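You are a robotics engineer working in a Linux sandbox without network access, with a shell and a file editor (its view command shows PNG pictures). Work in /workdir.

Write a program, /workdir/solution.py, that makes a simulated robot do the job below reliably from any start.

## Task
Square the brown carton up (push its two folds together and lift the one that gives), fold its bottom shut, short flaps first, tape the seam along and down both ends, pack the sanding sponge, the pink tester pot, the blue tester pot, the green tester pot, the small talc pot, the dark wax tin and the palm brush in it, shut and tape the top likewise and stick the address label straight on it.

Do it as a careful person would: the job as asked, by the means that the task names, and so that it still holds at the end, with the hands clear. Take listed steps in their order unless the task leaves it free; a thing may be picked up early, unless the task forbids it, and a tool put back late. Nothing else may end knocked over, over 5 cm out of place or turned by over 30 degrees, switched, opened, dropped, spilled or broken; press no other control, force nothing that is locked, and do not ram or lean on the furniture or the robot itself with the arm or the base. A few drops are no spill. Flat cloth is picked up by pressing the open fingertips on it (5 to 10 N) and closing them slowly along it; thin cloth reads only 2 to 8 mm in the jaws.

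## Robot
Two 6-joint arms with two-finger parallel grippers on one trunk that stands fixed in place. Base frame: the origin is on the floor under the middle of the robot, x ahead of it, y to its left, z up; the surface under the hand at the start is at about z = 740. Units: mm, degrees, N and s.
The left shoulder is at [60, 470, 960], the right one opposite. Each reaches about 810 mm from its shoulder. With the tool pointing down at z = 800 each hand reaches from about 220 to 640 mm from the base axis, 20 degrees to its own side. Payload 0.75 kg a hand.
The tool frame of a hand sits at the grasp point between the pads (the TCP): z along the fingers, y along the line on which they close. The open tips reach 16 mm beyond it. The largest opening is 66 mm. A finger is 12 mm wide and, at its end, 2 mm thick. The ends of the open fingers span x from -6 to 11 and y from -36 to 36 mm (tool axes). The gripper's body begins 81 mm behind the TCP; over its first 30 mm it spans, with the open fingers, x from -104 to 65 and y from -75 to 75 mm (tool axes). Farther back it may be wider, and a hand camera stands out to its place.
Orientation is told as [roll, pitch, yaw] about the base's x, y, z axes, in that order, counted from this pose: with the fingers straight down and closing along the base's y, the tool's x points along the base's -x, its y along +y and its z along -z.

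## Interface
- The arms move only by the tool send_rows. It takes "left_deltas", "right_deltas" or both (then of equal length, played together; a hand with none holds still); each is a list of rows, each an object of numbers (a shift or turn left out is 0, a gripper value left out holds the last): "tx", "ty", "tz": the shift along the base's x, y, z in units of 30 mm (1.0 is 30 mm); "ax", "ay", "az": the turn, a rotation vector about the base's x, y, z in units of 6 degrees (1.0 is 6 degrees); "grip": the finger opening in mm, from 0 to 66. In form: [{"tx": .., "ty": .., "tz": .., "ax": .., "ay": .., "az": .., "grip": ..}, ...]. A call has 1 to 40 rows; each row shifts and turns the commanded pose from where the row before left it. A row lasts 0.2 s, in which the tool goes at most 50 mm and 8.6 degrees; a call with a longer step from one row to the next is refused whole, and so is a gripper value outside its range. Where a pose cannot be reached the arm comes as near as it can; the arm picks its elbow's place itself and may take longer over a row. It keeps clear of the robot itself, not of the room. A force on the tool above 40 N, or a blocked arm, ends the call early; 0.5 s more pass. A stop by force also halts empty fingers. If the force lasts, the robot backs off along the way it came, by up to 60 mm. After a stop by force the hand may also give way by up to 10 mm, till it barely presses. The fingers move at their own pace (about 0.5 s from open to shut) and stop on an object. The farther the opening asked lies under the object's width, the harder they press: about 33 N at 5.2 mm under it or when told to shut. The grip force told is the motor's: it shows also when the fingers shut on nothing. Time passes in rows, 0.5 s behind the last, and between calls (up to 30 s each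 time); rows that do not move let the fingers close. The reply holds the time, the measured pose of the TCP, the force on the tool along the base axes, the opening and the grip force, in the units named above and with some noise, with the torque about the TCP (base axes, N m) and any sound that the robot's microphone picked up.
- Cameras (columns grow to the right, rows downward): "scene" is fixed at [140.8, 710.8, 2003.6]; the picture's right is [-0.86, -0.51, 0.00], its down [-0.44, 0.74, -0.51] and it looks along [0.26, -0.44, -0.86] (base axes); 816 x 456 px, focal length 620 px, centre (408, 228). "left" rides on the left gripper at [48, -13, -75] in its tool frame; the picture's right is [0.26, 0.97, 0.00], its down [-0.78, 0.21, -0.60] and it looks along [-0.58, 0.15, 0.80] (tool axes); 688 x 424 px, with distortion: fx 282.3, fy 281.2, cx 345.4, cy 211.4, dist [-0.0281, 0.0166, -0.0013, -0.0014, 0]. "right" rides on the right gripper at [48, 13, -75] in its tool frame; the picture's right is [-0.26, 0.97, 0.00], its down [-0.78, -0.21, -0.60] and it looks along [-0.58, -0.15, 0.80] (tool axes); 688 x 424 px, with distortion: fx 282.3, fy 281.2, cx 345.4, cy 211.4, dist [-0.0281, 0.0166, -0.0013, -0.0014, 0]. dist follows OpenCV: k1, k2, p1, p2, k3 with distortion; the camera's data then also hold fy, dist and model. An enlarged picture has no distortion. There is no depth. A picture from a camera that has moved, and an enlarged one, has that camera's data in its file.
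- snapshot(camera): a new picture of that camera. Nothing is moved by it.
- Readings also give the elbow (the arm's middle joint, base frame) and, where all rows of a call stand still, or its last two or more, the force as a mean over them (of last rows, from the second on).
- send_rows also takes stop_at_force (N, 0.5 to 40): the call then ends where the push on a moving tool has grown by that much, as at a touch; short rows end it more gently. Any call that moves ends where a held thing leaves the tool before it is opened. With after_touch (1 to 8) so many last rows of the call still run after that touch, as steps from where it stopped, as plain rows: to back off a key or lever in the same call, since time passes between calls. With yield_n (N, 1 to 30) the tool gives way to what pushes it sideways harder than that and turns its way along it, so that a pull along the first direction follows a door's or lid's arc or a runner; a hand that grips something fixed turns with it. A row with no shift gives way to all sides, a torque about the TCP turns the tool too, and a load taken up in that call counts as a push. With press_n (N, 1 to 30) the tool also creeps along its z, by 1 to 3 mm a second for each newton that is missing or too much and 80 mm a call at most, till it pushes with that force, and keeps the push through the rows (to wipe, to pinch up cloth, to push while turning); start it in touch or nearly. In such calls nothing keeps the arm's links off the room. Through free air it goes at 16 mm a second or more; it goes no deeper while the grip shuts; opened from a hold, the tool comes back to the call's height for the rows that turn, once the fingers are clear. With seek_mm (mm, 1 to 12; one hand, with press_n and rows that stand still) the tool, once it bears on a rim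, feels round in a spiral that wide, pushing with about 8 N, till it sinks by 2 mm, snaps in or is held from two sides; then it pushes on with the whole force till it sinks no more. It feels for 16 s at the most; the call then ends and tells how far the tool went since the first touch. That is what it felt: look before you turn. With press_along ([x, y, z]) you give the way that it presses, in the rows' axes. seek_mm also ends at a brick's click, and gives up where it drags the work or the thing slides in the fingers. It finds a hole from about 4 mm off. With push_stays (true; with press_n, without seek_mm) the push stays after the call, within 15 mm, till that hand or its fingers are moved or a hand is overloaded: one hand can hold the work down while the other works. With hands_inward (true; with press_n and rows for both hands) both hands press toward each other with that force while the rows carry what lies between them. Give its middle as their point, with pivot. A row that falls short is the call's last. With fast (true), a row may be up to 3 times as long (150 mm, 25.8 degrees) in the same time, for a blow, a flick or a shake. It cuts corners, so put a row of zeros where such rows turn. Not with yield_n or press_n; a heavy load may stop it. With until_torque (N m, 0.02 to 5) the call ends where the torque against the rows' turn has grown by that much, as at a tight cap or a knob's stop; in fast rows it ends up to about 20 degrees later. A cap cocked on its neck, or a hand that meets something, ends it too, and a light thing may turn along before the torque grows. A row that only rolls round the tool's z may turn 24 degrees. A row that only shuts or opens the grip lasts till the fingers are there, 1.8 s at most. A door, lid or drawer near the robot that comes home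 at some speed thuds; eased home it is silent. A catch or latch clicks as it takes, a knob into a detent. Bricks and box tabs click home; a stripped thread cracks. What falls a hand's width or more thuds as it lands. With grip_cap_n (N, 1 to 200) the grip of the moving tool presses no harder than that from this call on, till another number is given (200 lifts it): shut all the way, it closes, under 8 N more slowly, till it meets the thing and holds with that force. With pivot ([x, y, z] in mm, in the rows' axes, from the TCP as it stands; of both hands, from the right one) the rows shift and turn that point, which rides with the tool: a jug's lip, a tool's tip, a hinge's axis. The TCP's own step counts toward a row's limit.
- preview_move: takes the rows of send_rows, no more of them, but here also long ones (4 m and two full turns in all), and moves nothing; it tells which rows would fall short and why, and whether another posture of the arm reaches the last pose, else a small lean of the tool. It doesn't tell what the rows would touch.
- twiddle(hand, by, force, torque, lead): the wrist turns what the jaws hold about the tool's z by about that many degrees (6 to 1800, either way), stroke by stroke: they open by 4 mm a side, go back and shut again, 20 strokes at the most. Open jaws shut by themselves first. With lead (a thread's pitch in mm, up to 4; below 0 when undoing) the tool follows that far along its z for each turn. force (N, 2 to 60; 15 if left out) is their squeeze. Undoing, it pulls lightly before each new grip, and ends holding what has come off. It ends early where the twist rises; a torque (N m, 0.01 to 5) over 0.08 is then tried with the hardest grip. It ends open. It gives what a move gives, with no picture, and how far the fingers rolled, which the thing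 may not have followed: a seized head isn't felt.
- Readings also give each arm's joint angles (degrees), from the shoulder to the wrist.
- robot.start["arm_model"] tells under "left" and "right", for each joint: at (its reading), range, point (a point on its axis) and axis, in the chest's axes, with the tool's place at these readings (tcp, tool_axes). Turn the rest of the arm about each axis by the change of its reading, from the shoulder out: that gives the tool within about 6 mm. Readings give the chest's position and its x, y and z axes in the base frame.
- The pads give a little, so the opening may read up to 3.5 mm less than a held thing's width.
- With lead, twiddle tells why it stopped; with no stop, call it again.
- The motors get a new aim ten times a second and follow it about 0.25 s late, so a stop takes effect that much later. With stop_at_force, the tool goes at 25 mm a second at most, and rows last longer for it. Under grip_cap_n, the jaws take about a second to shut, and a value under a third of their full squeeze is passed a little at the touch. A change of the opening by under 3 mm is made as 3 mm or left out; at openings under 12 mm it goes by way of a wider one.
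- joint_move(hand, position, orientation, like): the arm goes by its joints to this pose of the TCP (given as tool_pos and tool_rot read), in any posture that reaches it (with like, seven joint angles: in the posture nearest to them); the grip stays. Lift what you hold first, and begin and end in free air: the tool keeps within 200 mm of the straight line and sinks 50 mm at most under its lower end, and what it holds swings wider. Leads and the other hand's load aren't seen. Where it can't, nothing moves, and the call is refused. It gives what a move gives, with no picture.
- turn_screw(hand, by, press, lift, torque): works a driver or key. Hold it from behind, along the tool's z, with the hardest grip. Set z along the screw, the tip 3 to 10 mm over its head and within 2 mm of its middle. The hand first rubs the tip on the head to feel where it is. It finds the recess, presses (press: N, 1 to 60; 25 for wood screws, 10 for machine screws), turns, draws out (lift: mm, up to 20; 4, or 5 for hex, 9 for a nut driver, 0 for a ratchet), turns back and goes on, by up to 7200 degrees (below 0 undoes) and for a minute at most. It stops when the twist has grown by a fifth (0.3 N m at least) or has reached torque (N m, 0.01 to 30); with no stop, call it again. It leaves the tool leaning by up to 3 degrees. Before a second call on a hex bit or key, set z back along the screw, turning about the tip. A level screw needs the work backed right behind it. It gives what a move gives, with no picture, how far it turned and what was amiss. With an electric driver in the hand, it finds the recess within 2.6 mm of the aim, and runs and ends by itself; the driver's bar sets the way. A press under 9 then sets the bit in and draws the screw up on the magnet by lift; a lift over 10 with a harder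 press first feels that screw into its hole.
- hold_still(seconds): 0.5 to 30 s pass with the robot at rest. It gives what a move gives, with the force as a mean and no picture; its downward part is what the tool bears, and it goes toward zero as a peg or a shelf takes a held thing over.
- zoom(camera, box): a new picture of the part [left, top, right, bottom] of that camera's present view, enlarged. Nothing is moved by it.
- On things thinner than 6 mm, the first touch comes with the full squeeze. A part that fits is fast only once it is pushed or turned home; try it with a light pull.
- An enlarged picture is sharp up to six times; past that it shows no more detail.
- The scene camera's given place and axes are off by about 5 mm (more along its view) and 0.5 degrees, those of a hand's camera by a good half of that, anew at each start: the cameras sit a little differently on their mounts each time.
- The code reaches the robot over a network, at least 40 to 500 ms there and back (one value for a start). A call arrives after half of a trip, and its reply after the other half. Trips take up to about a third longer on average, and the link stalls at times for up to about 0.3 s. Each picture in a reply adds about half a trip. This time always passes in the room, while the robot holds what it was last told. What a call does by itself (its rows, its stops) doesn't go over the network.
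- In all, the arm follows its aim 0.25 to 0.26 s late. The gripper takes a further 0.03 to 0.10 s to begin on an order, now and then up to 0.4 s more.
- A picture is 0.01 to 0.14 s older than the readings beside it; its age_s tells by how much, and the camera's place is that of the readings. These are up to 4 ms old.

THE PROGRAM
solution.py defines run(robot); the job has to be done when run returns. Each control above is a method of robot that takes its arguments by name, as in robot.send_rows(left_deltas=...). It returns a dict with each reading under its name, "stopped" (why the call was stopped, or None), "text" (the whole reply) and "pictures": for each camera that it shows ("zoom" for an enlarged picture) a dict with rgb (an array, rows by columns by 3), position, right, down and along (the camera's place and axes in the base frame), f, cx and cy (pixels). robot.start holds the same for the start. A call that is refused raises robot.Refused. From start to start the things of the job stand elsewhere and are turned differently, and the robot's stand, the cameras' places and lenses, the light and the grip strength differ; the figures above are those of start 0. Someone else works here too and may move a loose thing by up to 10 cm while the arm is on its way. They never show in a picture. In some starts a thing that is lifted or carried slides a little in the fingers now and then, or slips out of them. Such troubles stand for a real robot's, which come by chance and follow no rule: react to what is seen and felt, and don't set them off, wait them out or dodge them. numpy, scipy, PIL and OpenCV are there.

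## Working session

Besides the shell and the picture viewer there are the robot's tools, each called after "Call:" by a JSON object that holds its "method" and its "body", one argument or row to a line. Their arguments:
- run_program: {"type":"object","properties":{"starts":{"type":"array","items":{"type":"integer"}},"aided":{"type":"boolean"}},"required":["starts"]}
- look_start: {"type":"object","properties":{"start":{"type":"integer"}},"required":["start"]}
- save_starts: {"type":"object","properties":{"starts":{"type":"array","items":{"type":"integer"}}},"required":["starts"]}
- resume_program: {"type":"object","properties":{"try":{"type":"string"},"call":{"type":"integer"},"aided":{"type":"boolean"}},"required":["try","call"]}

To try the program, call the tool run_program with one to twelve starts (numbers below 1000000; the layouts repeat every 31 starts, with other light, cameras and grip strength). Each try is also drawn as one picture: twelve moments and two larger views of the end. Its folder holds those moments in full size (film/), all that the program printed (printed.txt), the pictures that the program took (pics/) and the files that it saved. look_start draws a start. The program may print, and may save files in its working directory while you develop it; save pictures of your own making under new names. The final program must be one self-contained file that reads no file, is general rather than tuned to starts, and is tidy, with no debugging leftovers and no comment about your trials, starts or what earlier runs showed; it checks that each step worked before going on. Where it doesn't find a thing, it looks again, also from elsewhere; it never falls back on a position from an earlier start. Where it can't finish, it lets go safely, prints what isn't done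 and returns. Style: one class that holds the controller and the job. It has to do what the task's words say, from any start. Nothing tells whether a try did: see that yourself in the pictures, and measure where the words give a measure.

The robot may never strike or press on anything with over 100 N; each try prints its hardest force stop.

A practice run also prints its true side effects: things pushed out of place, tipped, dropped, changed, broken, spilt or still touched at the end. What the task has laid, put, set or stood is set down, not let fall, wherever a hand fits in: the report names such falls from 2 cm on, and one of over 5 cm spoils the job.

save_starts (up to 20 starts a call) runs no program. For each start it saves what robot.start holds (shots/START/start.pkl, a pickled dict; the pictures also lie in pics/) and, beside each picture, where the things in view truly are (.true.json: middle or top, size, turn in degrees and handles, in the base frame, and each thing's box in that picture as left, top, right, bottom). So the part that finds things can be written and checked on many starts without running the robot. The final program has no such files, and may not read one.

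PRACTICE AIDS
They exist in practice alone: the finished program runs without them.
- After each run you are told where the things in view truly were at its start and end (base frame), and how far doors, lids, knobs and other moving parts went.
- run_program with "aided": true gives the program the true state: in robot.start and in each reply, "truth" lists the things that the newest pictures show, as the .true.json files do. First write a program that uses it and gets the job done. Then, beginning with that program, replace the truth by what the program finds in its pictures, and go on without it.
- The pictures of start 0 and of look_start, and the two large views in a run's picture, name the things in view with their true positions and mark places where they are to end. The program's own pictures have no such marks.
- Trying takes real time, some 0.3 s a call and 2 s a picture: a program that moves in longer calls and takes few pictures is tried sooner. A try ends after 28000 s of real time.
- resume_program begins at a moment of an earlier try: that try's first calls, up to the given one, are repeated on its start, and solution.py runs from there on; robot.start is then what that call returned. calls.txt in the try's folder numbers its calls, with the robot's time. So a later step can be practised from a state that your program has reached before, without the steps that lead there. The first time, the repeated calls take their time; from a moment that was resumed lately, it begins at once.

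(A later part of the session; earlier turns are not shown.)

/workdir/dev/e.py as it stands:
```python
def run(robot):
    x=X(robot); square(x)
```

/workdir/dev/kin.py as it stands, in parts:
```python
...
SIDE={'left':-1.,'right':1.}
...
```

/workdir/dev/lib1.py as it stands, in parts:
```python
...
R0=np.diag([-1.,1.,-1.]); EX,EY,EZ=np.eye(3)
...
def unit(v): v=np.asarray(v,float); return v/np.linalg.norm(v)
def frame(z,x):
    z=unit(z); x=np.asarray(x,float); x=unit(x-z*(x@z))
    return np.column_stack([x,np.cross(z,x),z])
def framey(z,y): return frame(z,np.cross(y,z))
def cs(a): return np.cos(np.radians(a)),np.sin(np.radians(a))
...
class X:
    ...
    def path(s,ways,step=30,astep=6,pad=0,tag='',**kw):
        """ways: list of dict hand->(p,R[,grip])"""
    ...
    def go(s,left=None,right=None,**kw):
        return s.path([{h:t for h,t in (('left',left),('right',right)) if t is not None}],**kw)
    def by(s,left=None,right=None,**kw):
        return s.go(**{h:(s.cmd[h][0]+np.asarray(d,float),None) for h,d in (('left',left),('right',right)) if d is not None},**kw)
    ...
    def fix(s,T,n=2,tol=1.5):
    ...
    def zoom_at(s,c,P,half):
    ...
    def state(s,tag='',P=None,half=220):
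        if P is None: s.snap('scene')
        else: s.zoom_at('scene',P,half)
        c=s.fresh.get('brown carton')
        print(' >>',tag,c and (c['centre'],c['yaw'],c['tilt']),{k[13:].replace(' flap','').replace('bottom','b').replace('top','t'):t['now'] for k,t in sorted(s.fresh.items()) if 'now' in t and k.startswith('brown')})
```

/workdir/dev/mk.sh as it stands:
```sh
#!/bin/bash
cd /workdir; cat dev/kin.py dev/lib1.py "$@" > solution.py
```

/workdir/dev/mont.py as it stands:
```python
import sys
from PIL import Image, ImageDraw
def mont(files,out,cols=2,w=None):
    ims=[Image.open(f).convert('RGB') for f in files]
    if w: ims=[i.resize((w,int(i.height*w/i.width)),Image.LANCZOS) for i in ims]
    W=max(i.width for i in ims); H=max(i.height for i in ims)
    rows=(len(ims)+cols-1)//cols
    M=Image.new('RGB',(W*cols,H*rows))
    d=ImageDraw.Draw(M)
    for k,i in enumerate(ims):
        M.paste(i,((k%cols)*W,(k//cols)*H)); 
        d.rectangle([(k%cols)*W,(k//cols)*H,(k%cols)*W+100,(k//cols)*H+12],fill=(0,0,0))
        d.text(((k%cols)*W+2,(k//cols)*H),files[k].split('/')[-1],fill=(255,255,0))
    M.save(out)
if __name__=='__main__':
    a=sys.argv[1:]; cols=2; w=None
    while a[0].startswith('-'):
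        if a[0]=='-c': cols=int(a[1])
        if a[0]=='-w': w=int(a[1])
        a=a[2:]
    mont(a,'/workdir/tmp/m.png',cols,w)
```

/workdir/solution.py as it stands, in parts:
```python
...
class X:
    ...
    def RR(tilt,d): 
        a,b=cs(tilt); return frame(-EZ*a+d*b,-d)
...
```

```bash
cd /workdir; head -c 3500 runs/006_start18/printed.txt; python3 dev/mont.py -c 3 -w 544 runs/006_start18/film/0[0-5]*.png
```

```text
 t=4.0 l [419.4 201.  880.5] err [-1.   2.8 -1.5] [-0.3  1.2  0.2] F [-6.6, 3.8, 0.1] gap 65.9 [ 27  19 104  30  50 -80] 
 t=4.0 r [ 424.9 -269.8  885.1] err [-3.7 -1.8  5.4] [0.1 2.  0.5] F [-6.9, -2.0, 1.1] gap 65.9 [  13   17  110   44   56 -104] 
 t=5.5 l [417.5 200.2 793.9] err [-2.9  2.   0. ] [-0.4  1.5 -0.5] F [1.9, -1.2, -5.5] gap 65.9 [ 27  29 107  38  39 -92] stopped in row 4 (right hand): the force on the tool passed its limit at 40 N (the reading
 t=5.5 r [ 429.5 -265.9  809.7] err [0.9 2.1 0. ] [ 1.  -0.   1.9] F [-1.3, 0.3, 1.1] gap 65.9 [  13   27  112   52   47 -119] stopped in row 4 (right hand): the force on the tool passed its limit at 40 N (the reading
touch t=9.8 l [423.4 196.  765.2] err [ 0.3 -0.3  0. ] [-2.1 -0.9 -0.8] F [0.1, -0.6, 0.9] gap 65.9 [ 28  34 107  43  33 -98] stopped in row 8 (left hand): the force on the tool changed by as much as was asked; the c
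touch t=11.4 r [ 440.1 -257.4  787.1] err [-0.1  3.6  0. ] [ 3.9 -8.3  6. ] F [0.2, 1.0, -1.3] gap 65.9 [  14   31  112   59   42 -128] stopped in row 5 (right hand): the force on the tool changed by as much as was asked; the 
expected z 751.9652150221422 749.6649740905176
 >> touched ([423.0, 51.0, 742.0], -89.0, 0) {'back t': 0.0, 'back wall': 178.0, 'front b': 0.0, 'left b': 0.0, 'left t': 0.0, 'left wall': 2.0}
 t=13.2 l [424.3 182.5 767.3] err [0.9 1.2 2.1] [-1.6 -0.7  0.2] F [-6.4, 4.2, 4.1] gap 65.9 [ 29  34 105  41  33 -93] 
 t=13.2 r [ 438.1 -235.   790.3] err [-1.6  1.   3.2] [ 3.9 -8.1  5.7] F [-6.6, -2.9, 3.5] gap 65.9 [  17   31  111   59   41 -124] 
 >> pushed ([423.0, 51.0, 742.0], -89.0, 0) {'back b': 0.0, 'back t': 0.0, 'back wall': 178.0, 'left b': 0.0, 'left t': 0.0, 'left wall': 2.0}
 t=14.5 r [ 437.1 -233.4  809.4] err [-2.6  0.1 -7.2] [ 3.4 -7.3  5.3] F [-0.4, 0.6, -6.2] gap 65.9 [  18   28  111   55   42 -119] 
 >> 10 ([423.0, 51.0, 742.0], -89.0, 0) {'back t': 0.0, 'back wall': 178.0, 'front b': 0.0, 'left b': 0.0, 'left t': 0.0, 'left wall': 2.0}
 t=16.1 r [ 437.5 -202.6  841.4] err [-1.6 -0.6 -9.1] [ 3.3 -7.2  5.4] F [-1.2, 0.5, -6.7] gap 65.9 [  22   25  107   51   44 -109] 
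 >> 25 ([423.0, 51.0, 742.0], -89.0, 0) {'back b': 0.0, 'back t': 0.0, 'back wall': 178.0, 'left b': 0.0, 'left t': 0.0, 'left wall': 2.0}
 t=18.2 r [ 437.6 -162.8  891. ] err [ -0.8  -0.3 -11. ] [ 3.  -7.1  5.4] F [0.0, -0.3, -6.6] gap 65.9 [ 27  22 101  44  47 -95] 
 >> 50 ([423.0, 51.0, 742.0], -89.0, 0) {'back t': 0.0, 'back wall': 178.0, 'front b': 0.0, 'front t': 0.0, 'left b': 0.0, 'left t': 0.0, 'left wall': 2.0}
 t=20.4 r [ 439.5 -105.1  932.7] err [ 2.1 -0.2  0.7] [ 3.6 -8.5  5.4] F [-8.3, -5.7, -0.8] gap 65.9 [ 34  23  91  38  50 -82] 
 >> 75 ([423.0, 51.0, 742.0], -89.0, 0) {'back t': 0.0, 'back wall': 178.0, 'front b': 0.0, 'front t': 0.0, 'left b': 0.0, 'left t': 0.0, 'left wall': 2.0}
 t=21.9 r [438.9 -66.1 937.5] err [ 2.1 -0.   0.4] [ 3.5 -8.5  5.5] F [-9.2, -5.7, -0.5] gap 65.9 [ 38  26  84  36  50 -75] 
 >> 90 ([423.0, 51.0, 742.0], -89.0, 0) {'back t': 0.0, 'back wall': 178.0, 'front b': 0.0, 'front t': 0.0, 'left b': 0.0, 'left t': 0.0, 'left wall': 2.0}
 t=23.9 r [437.5  -2.5 922.3] err [ 1.9  0.2 -0.7] [ 3.3 -8.4  5.6] F [-8.8, -9.0, -1.0] gap 65.9 [ 43  36  71  32  50 -67] 
 >> 115 ([423.0, 51.0, 742.0], -89.0, 0) {'back t': 0.0, 'back wall': 178.0, 'front b': 0.0, 'front t': 0.0, 'left b': 0.0, 'left t': 0.0, 'left wall': 2.0}
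 t=26.3 r [ 441.5 -119.3  915.6] err [ 3.8  3.4 -7.4] [ 3.1 -7.9  5.6] F [9.7, 7.1, -2.9] gap 65.9 [ 32  24 
```

View /workdir/tmp/m.png

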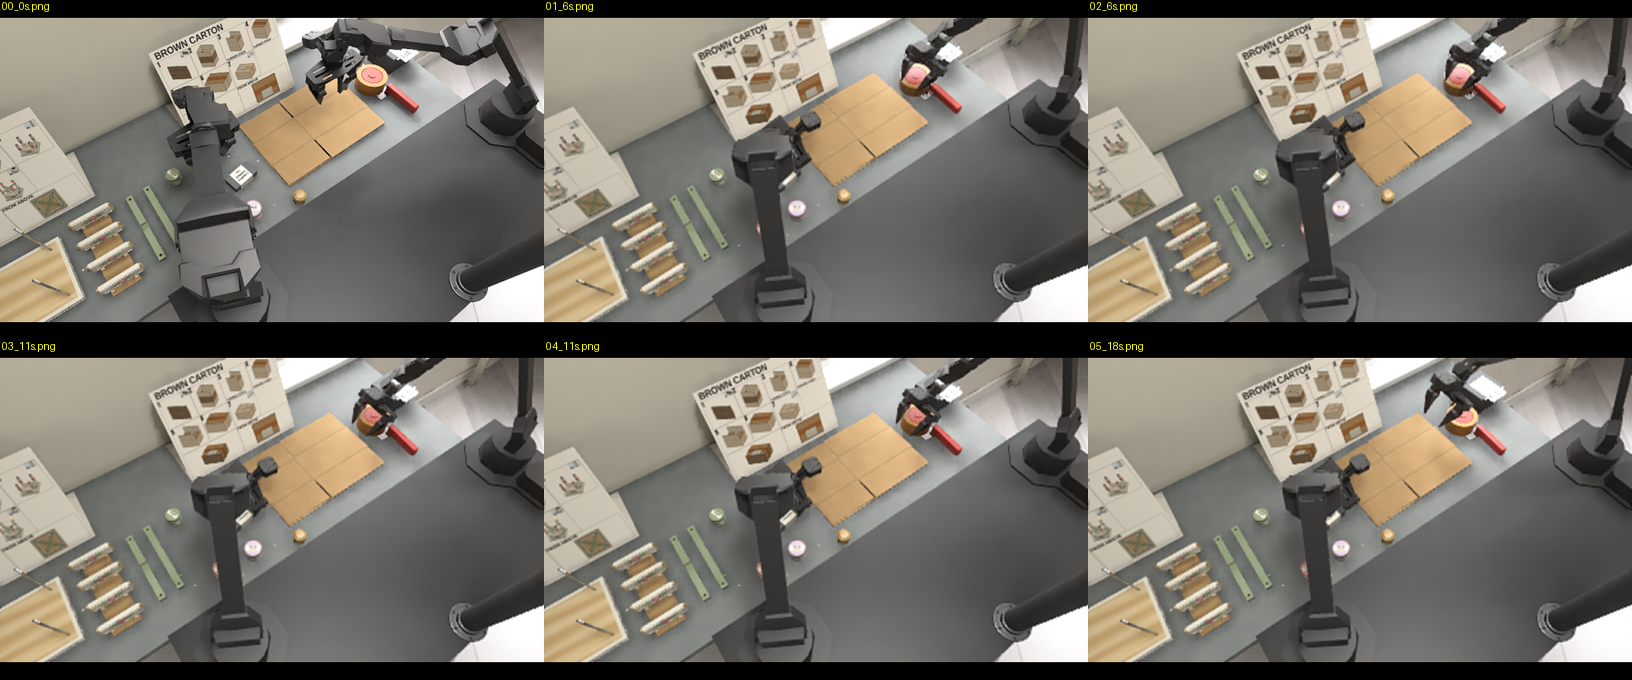

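```bash
cd /workdir; cat > dev/an1.py <<'EOF'
import sys,pickle,json,cv2; sys.path.insert(0,'dev')
import numpy as np
from scipy.optimize import least_squares
from scipy.spatial.transform import Rotation as Rot
np.set_printoptions(precision=1,suppress=True,linewidth=200,formatter={'float':'{:5.1f}'.format})
def camR(c): 
    M=np.array([c['right'],c['down'],c['along']]).T; U,_,V=np.linalg.svd(M); return U@V
def proj(c,P,p,R):
    d=(P-p)@R; K=np.array([[c['f'],0,c['cx']],[0,c.get('fy',c['f']),c['cy']],[0,0,1]])
    return cv2.projectPoints(d,np.zeros(3),np.zeros(3),K,np.array(c.get('dist',[0,0,0,0,0]),float))[0][:,0]
th=np.linspace(0,2*np.pi,24,endpoint=False)
for s in range(20):
    st=pickle.load(open(f'shots/{s}/start.pkl','rb')); out=f'{s:2d}'
    for cam in ('left','scene'):
        c=st['pictures'][cam]; H,W=c['rgb'].shape[:2]
        T=[t for t in json.load(open(f'shots/{s}/pics/000_{cam}.true.json'))['things'] if 'box' in t and ('pot' in t['name'] or 'tin' in t['name'])]
        if len(T)<4: out+=' few'; continue
        pts=[np.array([[t['centre'][0]+t['size'][0]/2*np.cos(a),t['centre'][1]+t['size'][0]/2*np.sin(a),z] for a in th for z in t['foot_top_z']]) for t in T]
        def res(x):
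            R=Rot.from_rotvec(np.radians(x[3:])).as_matrix()@camR(c); r=[]
            for t,P in zip(T,pts):
                uv=proj(c,P,c['position']+x[:3],R); r+=list(np.r_[uv.min(0),uv.max(0)]-t['box'])
            return np.r_[r,x[:3]/(30 if cam=='left' else 5)]
        o=least_squares(res,np.zeros(6),loss='soft_l1',f_scale=0.7)
        out+=f' {cam} n={len(T)} dp {o.x[:3]} dR {o.x[3:]} med {np.median(np.abs(o.fun)):.2f}'
    print(out)
EOF
python3 dev/an1.py
```

```text
 0 left n=5 dp [  4.0   5.2   2.1] dR [  1.7  -0.7   1.9] med 0.30 scene n=5 dp [  0.2  -0.1   0.9] dR [ -0.5   0.3  -0.2] med 0.28
 1 few scene n=5 dp [  2.8  -0.4  -0.3] dR [  0.1   0.2  -0.4] med 0.34
 2 few scene n=5 dp [ -1.1  -0.8   0.1] dR [ -0.3  -0.0   0.5] med 0.28
 3 few scene n=5 dp [ -0.4   0.1   0.6] dR [ -0.8   0.4  -0.8] med 0.22
 4 few scene n=5 dp [  0.2   0.0   1.6] dR [  0.1  -0.0   0.0] med 0.42
 5 left n=4 dp [  1.7  -4.8   4.0] dR [  2.5   0.8  -1.6] med 0.30 scene n=4 dp [  2.2   0.0  -0.4] dR [  0.5   0.5  -0.2] med 0.45
 6 few scene n=5 dp [ -0.4  -0.4   0.2] dR [  0.3  -0.2   0.3] med 0.20
 7 left n=5 dp [ -5.7  17.5  17.6] dR [ -2.6   0.0   1.0] med 0.59 scene n=5 dp [ -0.4  -0.3   0.7] dR [ -0.3  -0.1   0.2] med 0.45
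 8 left n=5 dp [ 15.3 -20.7   3.6] dR [  1.4   2.0   3.5] med 0.76 scene n=4 dp [ -0.6  -0.6   1.2] dR [  0.1   0.4   0.0] med 0.24
 9 left n=5 dp [  0.1  10.0   8.5] dR [  3.5   0.5  -2.3] med 0.33 scene n=5 dp [  1.4  -4.9  -2.4] dR [ -0.5   0.1   0.3] med 0.36
10 left n=5 dp [  9.6  -9.3   0.3] dR [  3.1   1.3  -1.0] med 0.49 scene n=5 dp [ -0.1  -0.0   0.0] dR [ -0.9   0.7   0.5] med 0.15
11 left n=5 dp [ -1.2 -23.7   6.0] dR [  7.3  -0.8   2.7] med 0.79 scene n=4 dp [  0.2   0.1   0.9] dR [  0.1   0.1  -0.3] med 0.23
12 left n=5 dp [  1.0   6.7  14.2] dR [ -1.9   1.9   0.3] med 0.45 scene n=4 dp [  0.2   0.1  -0.0] dR [ -0.1  -0.3  -0.3] med 0.34
13 left n=5 dp [  1.8   1.4   2.1] dR [  0.4  -0.2  -2.5] med 0.48 scene n=5 dp [ -0.2   0.9   2.9] dR [ -0.1   0.6  -0.0] med 0.39
14 left n=5 dp [  4.1   3.0  -0.7] dR [  1.4  -1.1   1.3] med 0.35 scene n=5 dp [  4.1  -5.1  -4.6] dR [ -0.0   0.2   0.6] med 0.71
15 left n=5 dp [ -1.5   1.1   9.5] dR [ -0.4  -0.7  -4.2] med 0.31 scene n=5 dp [ -0.1   0.4   0.1] dR [ -0.4   0.2  -0.2] med 0.29
16 left n=5 dp [ -5.0  -0.6  -0.4] dR [  0.4  -3.1  -0.1] med 0.46 scene n=5 dp [  0.6   0.9   1.8] dR [  0.3   0.6   0.4] med 0.46
17 few scene n=5 dp [  0.2  -0.1   1.6] dR [ -0.0  -0.3   0.3] med 0.34
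18 few few
19 few scene n=5 dp [ -0.0  -0.5   1.3] dR [ -0.4  -0.3   0.1] med 0.31
```

```bash
cd /workdir; cat > dev/an2.py <<'EOF'
import sys,pickle,json,cv2,glob; sys.path.insert(0,'dev')
import numpy as np
def proj(c,P):
    d=P-c['position']; z=d@c['along']
    return np.stack([c['cx']+c['f']*(d@c['right'])/z,c['cy']+c['f']*(d@c['down'])/z],-1)
def ortho(c,z,x0,x1,y0,y1,res=2):
    xs=np.arange(x1,x0,-res); ys=np.arange(y1,y0,-res)
    P=np.stack(np.broadcast_arrays(xs[:,None],ys[None,:],z),-1).astype(float)
    uv=proj(c,P).astype(np.float32)
    return cv2.remap(c['rgb'],uv[...,0],uv[...,1],cv2.INTER_LINEAR)
def truth(s):
    T={}
    for f in glob.glob(f'shots/{s}/pics/*.true.json'):
        for t in json.load(open(f))['things']: T[t['name']]=t
    return T
if __name__=='__main__':
  ims=[]
  for s in range(20):
    st=pickle.load(open(f'shots/{s}/start.pkl','rb')); T=truth(s)
    i=T['brown carton inside']; a=np.radians(i['yaw']); u=np.array([np.cos(a),np.sin(a)]); v=np.array([-u[1],u[0]])
    c=np.array(i['top'][:2])+49.5*v
    im=ortho(st['pictures']['scene'],742.,100,760,-620,660,3.2)
    L=T['address label']['centre']
    out=f"{s:2d} c {c.round()} yaw {i['yaw']} c-L {(c-L[:2]).round()} "
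    for k,t in T.items():
        if 'size' in t and 'centre' in t and t['centre'][2]<770 and 'carton' not in k and ('pot' in k or 'tin' in k or 'brush' in k or 'sponge' in k or 'gun' in k):
            d=np.array(t['centre'][:2])-c; U,V=d@u,d@v
            if U>-215 or 'gun' in k: out+=f" {k.split()[-1]}({U:.0f},{V:.0f})"+(f"y{t['yaw']}" if 'gun' in k else '')
    print(out)
    cv2.putText(im,str(s),(5,20),0,0.7,(255,255,0),2); ims.append(im)
  M=np.vstack([np.hstack(ims[i:i+4]) for i in range(0,20,4)])
  cv2.imwrite('tmp/m.png',M[...,::-1])
EOF
python3 dev/an2.py
```

```text
 0 c [466.  40.] yaw -84.0 c-L [-105.  501.]  sponge(-184,70) brush(-212,-18)
 1 c [387.   9.] yaw -76.0 c-L [-49. 521.]  pot(-215,-85) pot(-201,25) pot(-170,107)
 2 c [344.  -1.] yaw -78.0 c-L [-107.  511.]  sponge(-186,155)
 3 c [418. 108.] yaw -86.0 c-L [-53. 519.]  sponge(-205,84) pot(-190,-42) pot(15,-180) pot(-213,-129)
 4 c [345.  36.] yaw -75.0 c-L [-99. 499.]  pot(-168,254) pot(-59,225) tin(-209,68) brush(-170,154)
 5 c [423. 143.] yaw -92.0 c-L [-74. 509.]  sponge(-210,164) pot(-177,55) brush(-185,-118)
 6 c [288. -13.] yaw -68.0 c-L [-159.  504.]  pot(-196,56) brush(-137,172)
 7 c [370. 202.] yaw -94.0 c-L [-102.  512.]  sponge(-214,150) pot(-177,-5) brush(-178,-123)
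 8 c [377. 145.] yaw -81.0 c-L [-95. 505.]  pot(-176,117) pot(-185,38) brush(-135,183)
 9 c [426. 142.] yaw -87.0 c-L [-92. 511.]  pot(-203,-84) brush(-144,-149)
10 c [386. 101.] yaw -76.0 c-L [-146.  522.]  sponge(-155,208) pot(-181,66) brush(-186,-31)
11 c [411.  27.] yaw -82.0 c-L [-119.  493.]  sponge(-176,200) pot(-203,40)
12 c [432. 139.] yaw -85.0 c-L [-112.  501.]  pot(-193,-76) pot(-180,26)
13 c [496. 155.] yaw -90.0 c-L [-76. 515.]  sponge(-200,138) pot(-166,-104) pot(-185,46)
14 c [446. 155.] yaw -90.0 c-L [-76. 515.]  sponge(-200,138) pot(-206,-115) pot(-152,55)
15 c [408. 142.] yaw -74.0 c-L [-136.  514.]  pot(-207,-43) pot(-187,189) pot(-173,91)
16 c [455.  34.] yaw -88.0 c-L [-64. 499.]  brush(-164,143)
17 c [318. 100.] yaw -83.0 c-L [-169.  514.]  pot(-188,17) tin(-185,114)
18 c [423.  51.] yaw -89.0 c-L [-50. 519.]  pot(-206,87) brush(-121,-193)
19 c [278.  81.] yaw -74.0 c-L [-123.  494.]  sponge(-106,246) pot(-194,-0) pot(214,214) tin(-202,106)
```

View /workdir/tmp/m.png

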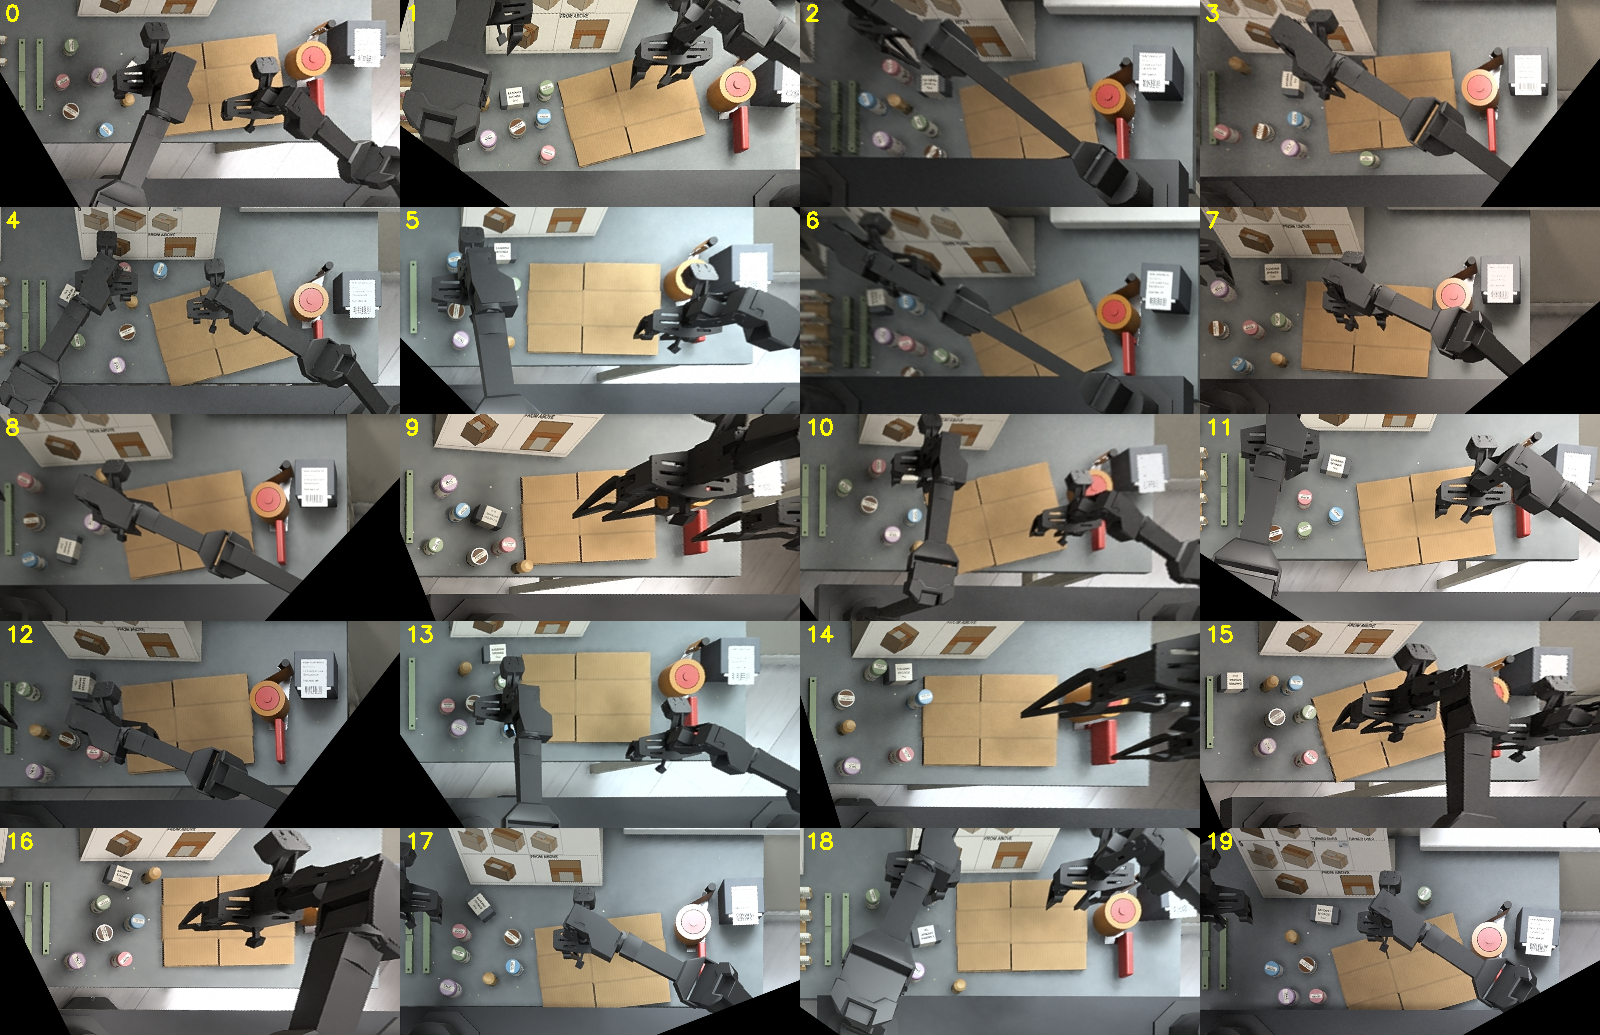

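```bash
cd /workdir; cat > dev/sq.py <<'EOF'
def RY(tilt,d,sg):
    a,b=cs(tilt); return framey(-EZ*a+d*b,sg*d)
def square(x,over=110):
    t=x.truth['brown carton']; c=np.array(t['centre']); c[2]=740
    u=np.array([*cs(t['yaw']),0]); v=np.cross(EZ,u)
    x.c,x.u,x.v=c,u,v
    RL=RY(15,u,-1); RR=RY(15,-u,1)
    tl=c-148*u; tr=c+240*u
    tip=lambda p,R: (p-R[:,2]*16,R)
    x.go(left=(*tip(tl+130*EZ,RL),0),right=(*tip(tr+130*EZ,RR),0))
    x.go(left=tip(tl+30*EZ,RL),right=tip(tr+40*EZ,RR))
    x.fix({'left':tip(tl+30*EZ,RL),'right':tip(tr+40*EZ,RR)})
    x.by(left=[0,0,-50],step=4,stop_at_force=7,tag='touch')
    x.by(right=[0,0,-50],step=4,stop_at_force=7,tag='touch')
    x.state('touched',c+80*u)
    x.path([{'right':(x.cmd['right'][0]-5*EZ,None)},{'right':(x.cmd['right'][0]-5*EZ-30*u,None)}],step=6)
    x.state('dragged',c+80*u)
    c=np.array(x.truth['brown carton']['centre']); c[2]=740
    x.by(right=[0,0,35]); tr=c+302*u
    x.go(right=tip(tr+35*EZ,RR)); x.fix({'right':tip(tr+30*EZ,RR)})
    x.by(right=[0,0,-50],step=4,stop_at_force=7,tag='touch')
    x.by(left=u*15,right=-u*30,step=5)
    x.state('pushed',c+80*u)
    p0=x.cmd['right'][0]; pl=x.cmd['left'][0]+RL[:,2]*16
    for a in (10,25,45):
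        ca,sa=cs(a); r=170; 
        x.go(right=(p0+u*(r*ca-170)+EZ*r*sa,None),step=10)
        x.state(a,c+80*u+[0,0,60])
    for a,tilt,h in ((65,30,10),(90,45,50),(over,65,70)):
        ca,sa=cs(a); 
        x.go(left=tip(pl+h*EZ+u*h*ca/sa,RY(tilt,u,-1)),right=tip(p0+RR[:,2]*16+u*(150*ca-170)+EZ*150*sa,RY(30,-u,1)),step=10)
        x.state(a,c+80*u+[0,0,60])
    x.by(right=u*120,left=-u*30,step=15)
    x.state('released',c+80*u+[0,0,60])
    x.r.hold_still(seconds=5)
    x.state('later',c+80*u+[0,0,60])
EOF
dev/mk.sh dev/sq.py dev/e.py
```

```text
(no output)
```

Call:
{"method": "run_program", "body": {
  "starts": [11],
  "aided": true
}}

```text
start 11: the program ran to its end; ended at 55 s after 32 calls; force stops 0; side effects: none; picture: runs/007_start11/film.png
truly, at the start (base frame, mm): brown carton middle [411.0, 27.0, 742.0], turned -82.0 degrees; sanding sponge middle [585.0, 229.0, 752.0], turned -102.0 degrees; brown carton inside top [362.0, 20.0, 828.0], turned -82.0 degrees; pink tester pot middle [473.0, 328.0, 762.0], turned 84.0 degrees; blue tester pot middle [422.0, 233.0, 762.0], turned -136.0 degrees; green tester pot middle [376.0, 329.0, 762.0], turned -69.0 degrees; small talc pot middle [486.0, 448.0, 762.0], turned 139.0 degrees; dark wax tin middle [368.0, 420.0, 753.0], turned -72.0 degrees; palm brush middle [653.0, 337.0, 761.0], turned -95.0 degrees; address label middle [530.0, -466.0, 815.0], turned -96.0 degrees; brown carton front bottom flap middle [313.0, 13.0, 742.0], turned to 0.0 degrees (shut 90.0, open 0.0); brown carton left bottom flap middle [312.0, 49.0, 749.0], turned to 0.0 degrees (shut 90.0, open 0.0); brown carton left wall middle [406.0, 62.0, 749.0], turned to 2.0 degrees (shut 90.0,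 open 0.0); brown carton back bottom flap middle [337.0, -155.0, 752.0], turned to 0.0 degrees (shut 90.0, open 0.0); brown carton back wall middle [435.0, -141.0, 752.0], turned to 178.0 degrees (shut 90.0, open 0.0); brown carton front top flap middle [509.0, 41.0, 742.0], turned to 0.0 degrees (shut 90.0, open 0.0)
truly, at the end (base frame, mm): brown carton middle [437.0, 88.0, 742.0], turned -73.0 degrees; sanding sponge middle [588.0, 233.0, 752.0], turned -102.0 degrees; brown carton inside top [390.0, 74.0, 829.0], turned -73.0 degrees; pink tester pot middle [473.0, 328.0, 762.0], turned 84.0 degrees; blue tester pot middle [429.0, 245.0, 762.0], turned -143.0 degrees; green tester pot middle [376.0, 329.0, 762.0], turned -69.0 degrees; small talc pot middle [486.0, 448.0, 762.0], turned 139.0 degrees; dark wax tin middle [368.0, 420.0, 753.0], turned -72.0 degrees; palm brush middle [653.0, 337.0, 761.0], turned -95.0 degrees; address label middle [530.0, -466.0, 815.0], turned -96.0 degrees; brown carton left wall middle [427.0, 122.0, 749.0], turned to 2.0 degrees (shut 90.0, open 0.0); brown carton back wall middle [487.0, -74.0, 752.0], turned to 178.0 degrees (shut 90.0, open 0.0); brown carton left bottom flap middle [336.0, 94.0, 749.0], turned to -0.1 degrees (shut 90.0, open 0.0); brown carton left top flap middle [517.0, 150.0, 749.0], turned to 0.4 degrees (shut 90.0, open 0.0); brown carton back top flap middle [582.0, -45.0, 751.0], turned to 0.6 degrees (shut 90.0, open 0.0); brown carton back bottom flap middle [393.0, -103.0, 751.0], turned to 0.1 degrees (shut 90.0, open 0.0)
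truly, parts that move: brown carton front bottom flap turns from 90 (shut) to 0 (open) degrees: 0 at the start, 0 to 0.3 on the way, 0.3 at the end; brown carton left bottom flap turns from 90 (shut) to 0 (open) degrees: 0 at the start, -0.1 to 0 on the way, -0.1 at the end; brown carton left wall turns from 90 (shut) to 0 (open) degrees: 2 at the start, 2 to 2 on the way, 2 at the end; brown carton back bottom flap turns from 90 (shut) to 0 (open) degrees: 0 at the start, 0 to 0.1 on the way, 0.1 at the end; brown carton back wall turns from 90 (shut) to 0 (open) degrees: 178 at the start, 178 to 178 on the way, 178 at the end; brown carton front top flap turns from 90 (shut) to 0 (open) degrees: 0 at the start, -0.1 to 0 on the way, -0.1 at the end; brown carton back top flap turns from 90 (shut) to 0 (open) degrees: 0 at the start, 0 to 0.6 on the way, 0.6 at the end; brown carton left top flap turns from 90 (shut) to 0 (open) degrees: 0 at the start, 0 to 0.4 on the way, 0.4 at the end
7] [-0.3  1.2 -2.5] F [0.8, -9.1, -6.0] gap 0.0 [25 30 97 17 50  8] 
 >> 25 ([416.0, 48.0, 759.0], -84.0, 8) {'back wall': 178.0, 'front b': 0.0, 'left b': 0.0, 'left t': 0.0, 'left wall': 2.0}
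 t=33.2 r [ 465.3 -223.8  864.1] err [ 20.4 -47.4 -10.5] [-1.   0.4 -4.5] F [1.7, -14.7, -2.8] gap 0.0 [26 27 91 14 57 15] 
 >> 45 ([420.0, 54.0, 773.0], -82.0, 15) {'back wall': 178.0, 'front b': 0.0, 'left b': 0.0, 'left t': 0.0, 'left wall': 2.0}
 t=35.8 l [397.9 186.4 758.8] err [ 4.1 23.8  2.2] [6.7 1.8 1.4] F [-4.1, 2.6, 1.9] gap 0.0 [ 32  32 112  41  27   6] stopped in row 6 (right hand): the arm was blocked (hand on something outside); the comman
 t=35.8 r [ 480.4 -211.3  878.9] err [30.5  0.5 13.9] [-7.7 -2.1 -6.8] F [1.1, -0.2, -1.5] gap 0.0 [24 27 90 24 55  9] stopped in row 6 (right hand): the arm was blocked (hand on something outside); the comman
 >> 65 ([427.0, 65.0, 777.0], -80.0, 17) {'back t': 0.0, 'back wall': 178.0, 'front b': 0.0, 'left b': 0.0, 'left t': 0.0, 'left wall': 2.0}
 t=39.8 l [396.6 216.1 769.2] err [ 3.2 50.6 -7.3] [11.5  4.7  2.4] F [-2.9, 0.9, 0.7] gap 0.0 [ 25  29 118  62  30 -18] stopped in row 14 (right hand): the arm was blocked (hand on something outside); the comma
 t=39.8 r [ 514.1 -166.2  906.4] err [70.3  2.2 30.5] [-10.   -3.  -13.7] F [10.4, 4.9, 0.3] gap 0.0 [28 32 74 17 61 26] stopped in row 14 (right hand): the arm was blocked (hand on something outside); the comma
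 >> 90 ([437.0, 88.0, 742.0], -73.0, 0) {'back wall': 178.0, 'front b': 0.3, 'front t': -0.1, 'left b': -0.1, 'left t': 0.4, 'left wall': 2.0}
 t=44.9 l [392.6 245.  807.8] err [  3.7  47.1 -11.9] [11.9  5.8  1.3] F [7.3, -2.1, -6.8] gap 0.0 [ 12  27 127  87  49 -52] 
 t=44.9 r [491.   -7.7 927.3] err [69.4  2.6 33.5] [ -9.2  -3.6 -13.6] F [-16.7, -15.3, -3.6] gap 0.0 [44 51 37 11 75 47] 
 >> 110 ([437.0, 88.0, 742.0], -73.0, 0) {'back t': 0.6, 'back wall': 178.0, 'front b': 0.3, 'left b': -0.1, 'left t': 0.4, 'left wall': 2.0}
 t=47.9 l [390.7 273.7 809.4] err [  6.   46.1 -10.3] [11.6  5.9  1.5] F [5.7, -0.5, -6.7] gap 0.0 [  7  26 128  84  51 -53] 
 t=47.9 r [ 509.3 -127.1  917. ] err [71.   2.1 23.2] [-10.1  -2.6 -13.7] F [14.1, 8.9, -0.3] gap 0.0 [32 35 67 16 64 32] 
 >> released ([437.0, 88.0, 742.0], -73.0, 0) {'back b': 0.1, 'back t': 0.6, 'back wall': 178.0, 'left b': -0.1, 'left t': 0.4, 'left wall': 2.0}
 >> later ([437.0, 88.0, 742.0], -73.0, 0) {'back b': 0.1, 'back t': 0.6, 'back wall': 178.0, 'left b': -0.1, 'left t': 0.4, 'left wall': 2.0}
```

```bash
cd /workdir; d=$(ls -d runs/*|tail -1); head -n 16 $d/printed.txt | cut -c1-200; python3 dev/mont.py -c 3 -w 544 $d/pics/*zoom.png
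```

```text
 t=2.7 l [384.3 181.1 884.9] err [-5.5  3.4 -0.6] [1.  0.  0.1] F [-6.5, 5.1, 0.6] gap 0.0 [ 37  16 104  13  50  38] 
 t=2.7 r [ 444.1 -215.6  884.3] err [-0.9 -0.8 -1.2] [ 0.2  0.9 -0. ] F [10.1, 4.0, -1.6] gap 0.0 [27 24 93 17 60 11] 
 t=4.4 l [389.1 177.2 789.6] err [-0.7 -0.5  4.1] [ 0.4 -0.7  0.2] F [1.7, -1.7, 3.2] gap 0.0 [ 37  28 108  18  34  32] 
 t=4.4 r [ 443.3 -214.8  805.7] err [-1.7 -0.  10.2] [ 0.9 -0.1 -0.1] F [3.2, 0.7, 3.9] gap 0.0 [27 31 98 20 47  6] 
touch t=9.3 l [388.1 179.4 758.4] err [-3.7  2.1  0. ] [0.5 0.1 0.1] F [-1.6, 1.4, 3.3] gap 0.0 [ 37  32 108  21  31  27] stopped in row 10 (left hand): the force on the tool changed by as much as was
touch t=12.5 r [ 447.3 -215.2  763.3] err [-2.  -1.6  0. ] [ 1.3 -0.2 -0.4] F [1.8, 1.5, 2.1] gap 0.0 [27 37 98 21 42  4] stopped in row 12 (right hand): the force on the tool changed by as much as wa
 >> touched ([411.0, 27.0, 746.0], -82.0, 2) {'back b': 0.0, 'back t': 0.0, 'back wall': 178.0, 'left b': 0.0, 'left wall': 2.0}
 t=15.2 r [ 445.3 -192.5  763.7] err [ 0.1 -8.6  5.4] [ 1.1 -0.6 -1.1] F [-7.7, -6.2, 5.3] gap 0.0 [30 38 95 20 42  9] 
 >> dragged ([408.0, 44.0, 746.0], -81.0, 2) {'back b': 0.0, 'back t': 0.0, 'back wall': 178.0, 'left b': 0.0, 'left t': 0.0, 'left wall': 2.0}
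 t=17.0 r [ 437.3 -189.4  781.8] err [ -7.9  -5.5 -11.5] [ 0.1  1.1 -0.5] F [-1.2, -0.1, -6.9] gap 0.0 [31 36 95 18 46 11] 
 t=18.4 r [ 447.8 -262.5  785.5] err [-2.8 -3.3 -5. ] [ 0.9  1.  -0.5] F [9.4, 3.8, -3.6] gap 0.0 [ 21  32 102  22  46  -2] 
touch t=24.1 r [ 452.2 -257.6  754.4] err [-3.8 -2.2  0. ] [ 1.4  0.2 -0.4] F [-2.1, -0.1, 1.1] gap 0.0 [ 22  36 102  23  40  -4] stopped in row 13 (right hand): the force on the tool changed by as mu
 t=26.1 l [390.8 173.  759.2] err [-3.1 10.6  0.8] [1.  0.2 0.2] F [-11.0, 12.0, 7.7] gap 0.0 [ 37  33 106  20  33  29] 
 t=26.1 r [ 453.1 -243.5  756.2] err [  1.3 -17.8   1.8] [ 0.8 -0.  -1.5] F [-8.1, -10.6, 3.4] gap 0.0 [ 24  36 100  22  40   1] 
 >> pushed ([415.0, 47.0, 742.0], -84.0, 0) {'back wall': 178.0, 'front b': 0.0, 'left b': 0.0, 'left t': 0.0, 'left wall': 2.0}
 t=28.1 r [ 450.  -244.4  772.4] err [ -1.5 -21.3 -11.5] [ 0.1  1.4 -1.7] F [0.6, -7.3, -6.8] gap 0.0 [ 24  34 100  20  44   3] 
```

View /workdir/tmp/m.png

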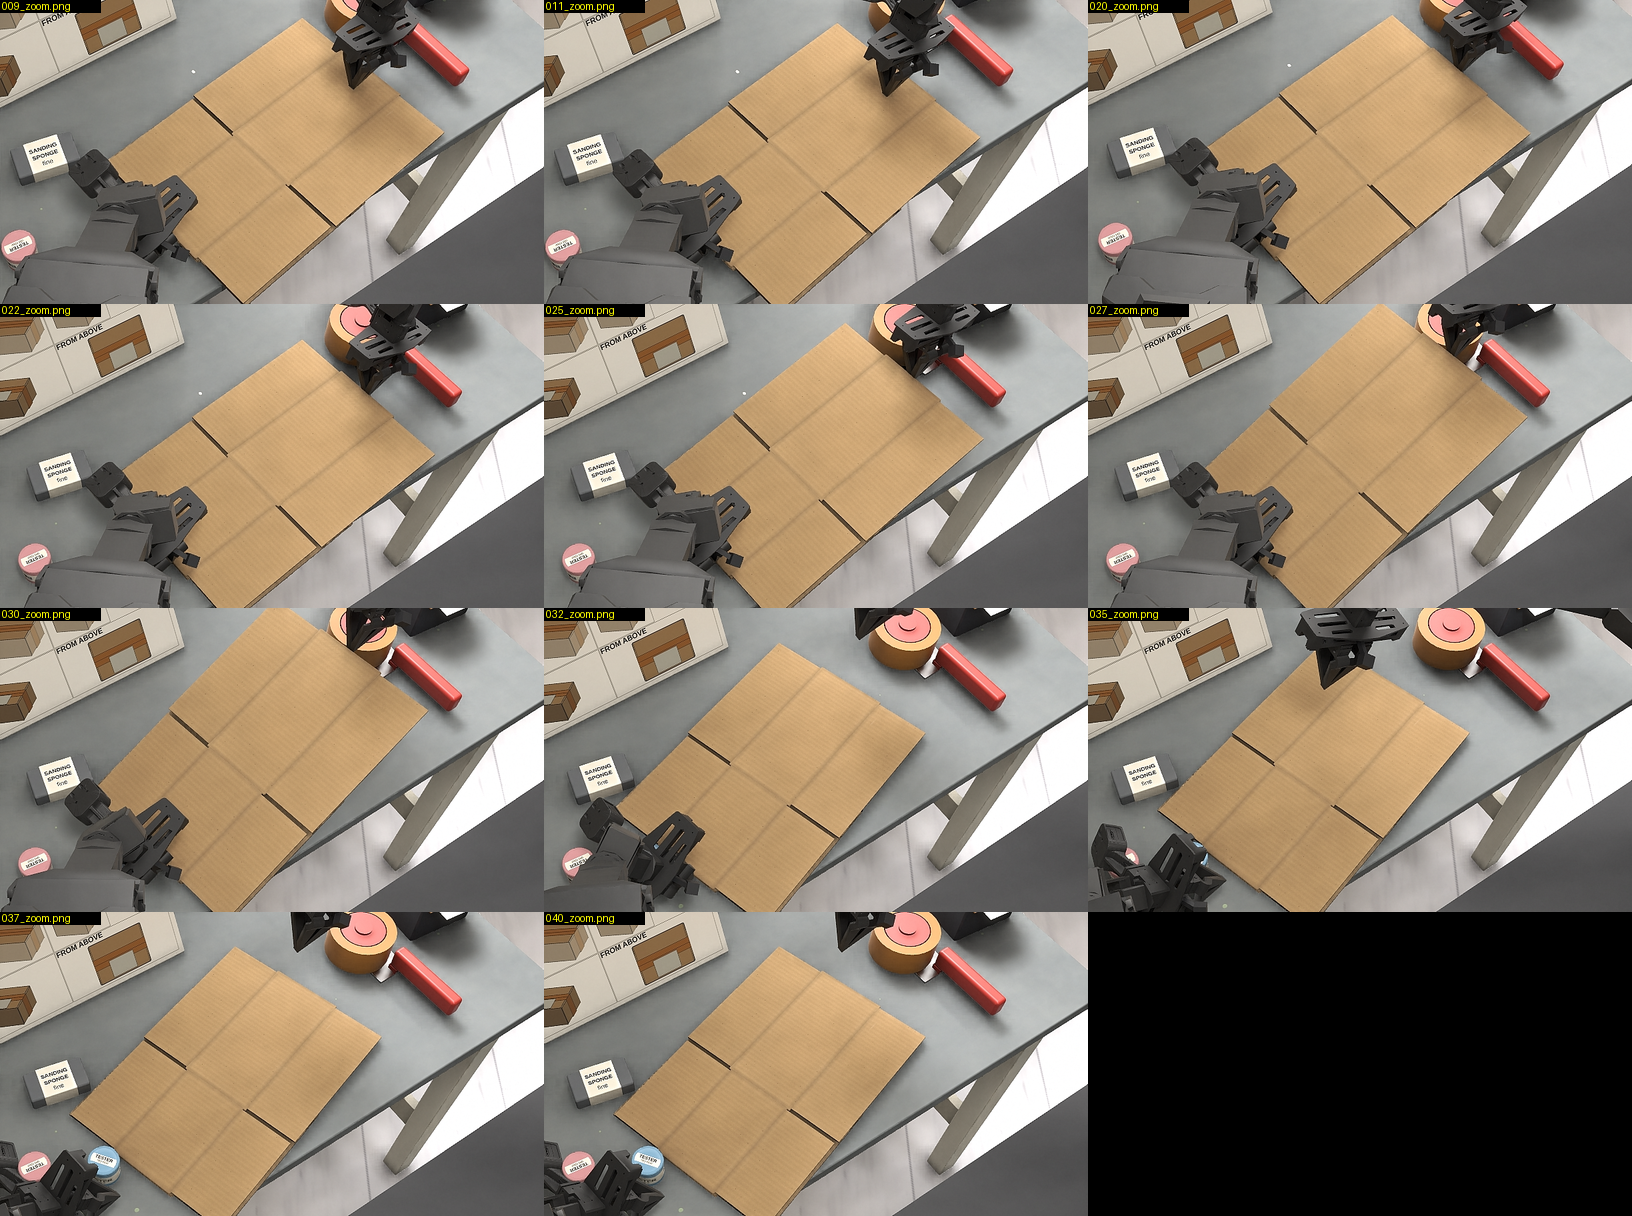

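```bash
cd /workdir; cat >> dev/lib1.py <<'EOF'
def lookpose(h,g,d,dist,x):
    """hand pose whose camera sees g from direction d (camera->g); x: rough tool x"""
    s=SIDE[h]; al=unit([-0.58,-0.15*s,0.80]); up=np.array([0.78,0.21*s,0.6]); t=unit(al+0.35*up)
    A=frame(t,EX); B=frame(d,x); R=B@A.T
    return np.asarray(g,float)-unit(d)*dist-R@[48,13*s,-75],R
EOF
cat > dev/e.py <<'EOF'
def run(robot):
    x=X(robot)
    t=x.truth['brown carton']; c=np.array(t['centre']); c[2]=740
    u=np.array([*cs(t['yaw']),0]); v=np.cross(EZ,u)
    for k,t in x.truth.items():
        if 'pivot' in t:
            f=lambda p:np.array([(p-c)@u,(p-c)@v,p[2]]); print(k,f(np.array(t['centre'])),f(np.array(t['pivot'])),[f(np.array(h)) for h in t.get('handles',[])])
    x.verbose=False
    x.go(left=([300,400,1050],R0),right=([300,-400,1050],R0))
    for g in (c-120*u-55*v,c+290*u-55*v,c-120*u-140*v,c+80*u-140*v,c+290*u-140*v): x.zoom_at('scene',g,40)
    for h,g,d in (('left',c-120*u-55*v+5*EZ,v+0.6*u-0.7*EZ),('right',c+290*u-55*v+10*EZ,v-0.4*u-0.7*EZ),('right',c+100*u-140*v+5*EZ,v-0.6*u-0.8*EZ)):
        p,R=lookpose(h,g,d,170,-EZ*1+d*-0.1)
        p,R=lookpose(h,g,d,170,-np.array([d[0],d[1],0]))
        x.go(**{h:(p+[0,0,80],R)}); x.go(**{h:(p,R)}); x.zoom_at(h,g,35); x.go(**{h:(p+[0,0,80],R)})
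EOF
dev/mk.sh dev/sq.py dev/e.py
```

```text
(no output)
```

Call:
{"method": "run_program", "body": {
  "starts": [14],
  "aided": true
}}

```text
start 14: the program ran to its end; ended at 25 s after 18 calls; force stops 0; side effects: none; picture: runs/008_start14/film.png
truly, at the start (base frame, mm): brown carton middle [447.0, 155.0, 742.0], turned -90.0 degrees; sanding sponge middle [585.0, 355.0, 752.0], turned -87.0 degrees; brown carton inside top [397.0, 155.0, 828.0], turned -90.0 degrees; pink tester pot middle [331.0, 361.0, 762.0], turned -149.0 degrees; blue tester pot middle [501.0, 307.0, 762.0], turned -77.0 degrees; green tester pot middle [588.0, 443.0, 762.0], turned -101.0 degrees; small talc pot middle [295.0, 520.0, 762.0], turned 83.0 degrees; dark wax tin middle [504.0, 530.0, 753.0], turned 87.0 degrees; palm brush middle [416.0, 526.0, 761.0], turned -65.0 degrees; address label middle [522.0, -360.0, 815.0], turned -90.0 degrees; brown carton back bottom flap middle [348.0, -15.0, 752.0], turned to 0.0 degrees (shut 90.0, open 0.0); brown carton back wall middle [447.0, -15.0, 752.0], turned to 178.0 degrees (shut 90.0, open 0.0); brown carton front bottom flap middle [348.0, 155.0, 742.0], turned to 0.0 degrees (shut 90.0, open 0.0); brown carton left bottom flap middle [352.0, 190.0, 749.0], turned to 0.0 degrees (shut 90.0, open 0.0); brown carton left wall middle [447.0, 190.0, 749.0], turned to 2.0 degrees (shut 90.0, open 0.0); brown carton back top flap middle [546.0, -15.0, 752.0], turned to 0.0 degrees (shut 90.0, open 0.0)
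truly, at the end (base frame, mm): brown carton middle [447.0, 155.0, 742.0], turned -90.0 degrees; sanding sponge middle [585.0, 355.0, 752.0], turned -87.0 degrees; brown carton inside top [397.0, 155.0, 828.0], turned -90.0 degrees; pink tester pot middle [331.0, 361.0, 762.0], turned -149.0 degrees; blue tester pot middle [501.0, 307.0, 762.0], turned -77.0 degrees; green tester pot middle [588.0, 443.0, 762.0], turned -101.0 degrees; small talc pot middle [295.0, 520.0, 762.0], turned 83.0 degrees; dark wax tin middle [504.0, 530.0, 753.0], turned 87.0 degrees; palm brush middle [416.0, 526.0, 761.0], turned -65.0 degrees; address label middle [522.0, -360.0, 815.0], turned -90.0 degrees; brown carton back bottom flap middle [348.0, -15.0, 752.0], turned to 0.0 degrees (shut 90.0, open 0.0); brown carton right bottom flap middle [352.0, -50.0, 745.0], turned to -0.0 degrees (shut 90.0, open 0.0); brown carton left bottom flap middle [352.0, 190.0, 749.0], turned to 0.0 degrees (shut 90.0, open 0.0); brown carton front bottom flap middle [348.0, 155.0, 742.0], turned to 0.0 degrees (shut 90.0, open 0.0); brown carton left wall middle [447.0, 190.0, 749.0], turned to 2.0 degrees (shut 90.0, open 0.0); brown carton back wall middle [447.0, -15.0, 752.0], turned to 178.0 degrees (shut 90.0, open 0.0)
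truly, parts that move: brown carton back bottom flap turns from 90 (shut) to 0 (open) degrees: 0 at the start, 0 to 0 on the way, 0 at the end; brown carton back wall turns from 90 (shut) to 0 (open) degrees: 178 at the start, 178 to 178 on the way, 178 at the end; brown carton front bottom flap turns from 90 (shut) to 0 (open) degrees: 0 at the start, 0 to 0 on the way, 0 at the end; brown carton left bottom flap turns from 90 (shut) to 0 (open) degrees: 0 at the start, 0 to 0 on the way, 0 at the end; brown carton left wall turns from 90 (shut) to 0 (open) degrees: 2 at the start, 2 to 2 on the way, 2 at the end; brown carton back top flap turns from 90 (shut) to 0 (open) degrees: 0 at the start, 0 to 0 on the way, 0 at the end; brown carton left top flap turns from 90 (shut) to 0 (open) degrees: 0 at the start, 0 to 0 on the way, 0 at the end; brown carton front top flap turns from 90 (shut) to 0 (open) degrees: 0 at the start, 0 to 0 on the way, 0 at the end
brown carton back bottom flap [170. -99. 752.] [170. -56. 752.] [array([ 209., -134.,  752.])]
brown carton back wall [170.  -0. 752.] [290.  -0. 750.] []
brown carton front bottom flap [ -0. -99. 742.] [ -0. -56. 742.] [array([ -39., -134.,  742.])]
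brown carton left bottom flap [-35. -95. 749.] [-35. -52. 749.] [array([  -8., -130.,  750.])]
brown carton left wall [-35.   0. 749.] [ 50.  -0. 750.] []
brown carton back top flap [170.  99. 752.] [170.  56. 752.] [array([170., 134., 752.])]
```

```bash
cd /workdir; d=$(ls -d runs/*|tail -1); python3 dev/mont.py -c 2 -w 700 $d/pics/*zoom.png
```

```text
(no output)
```

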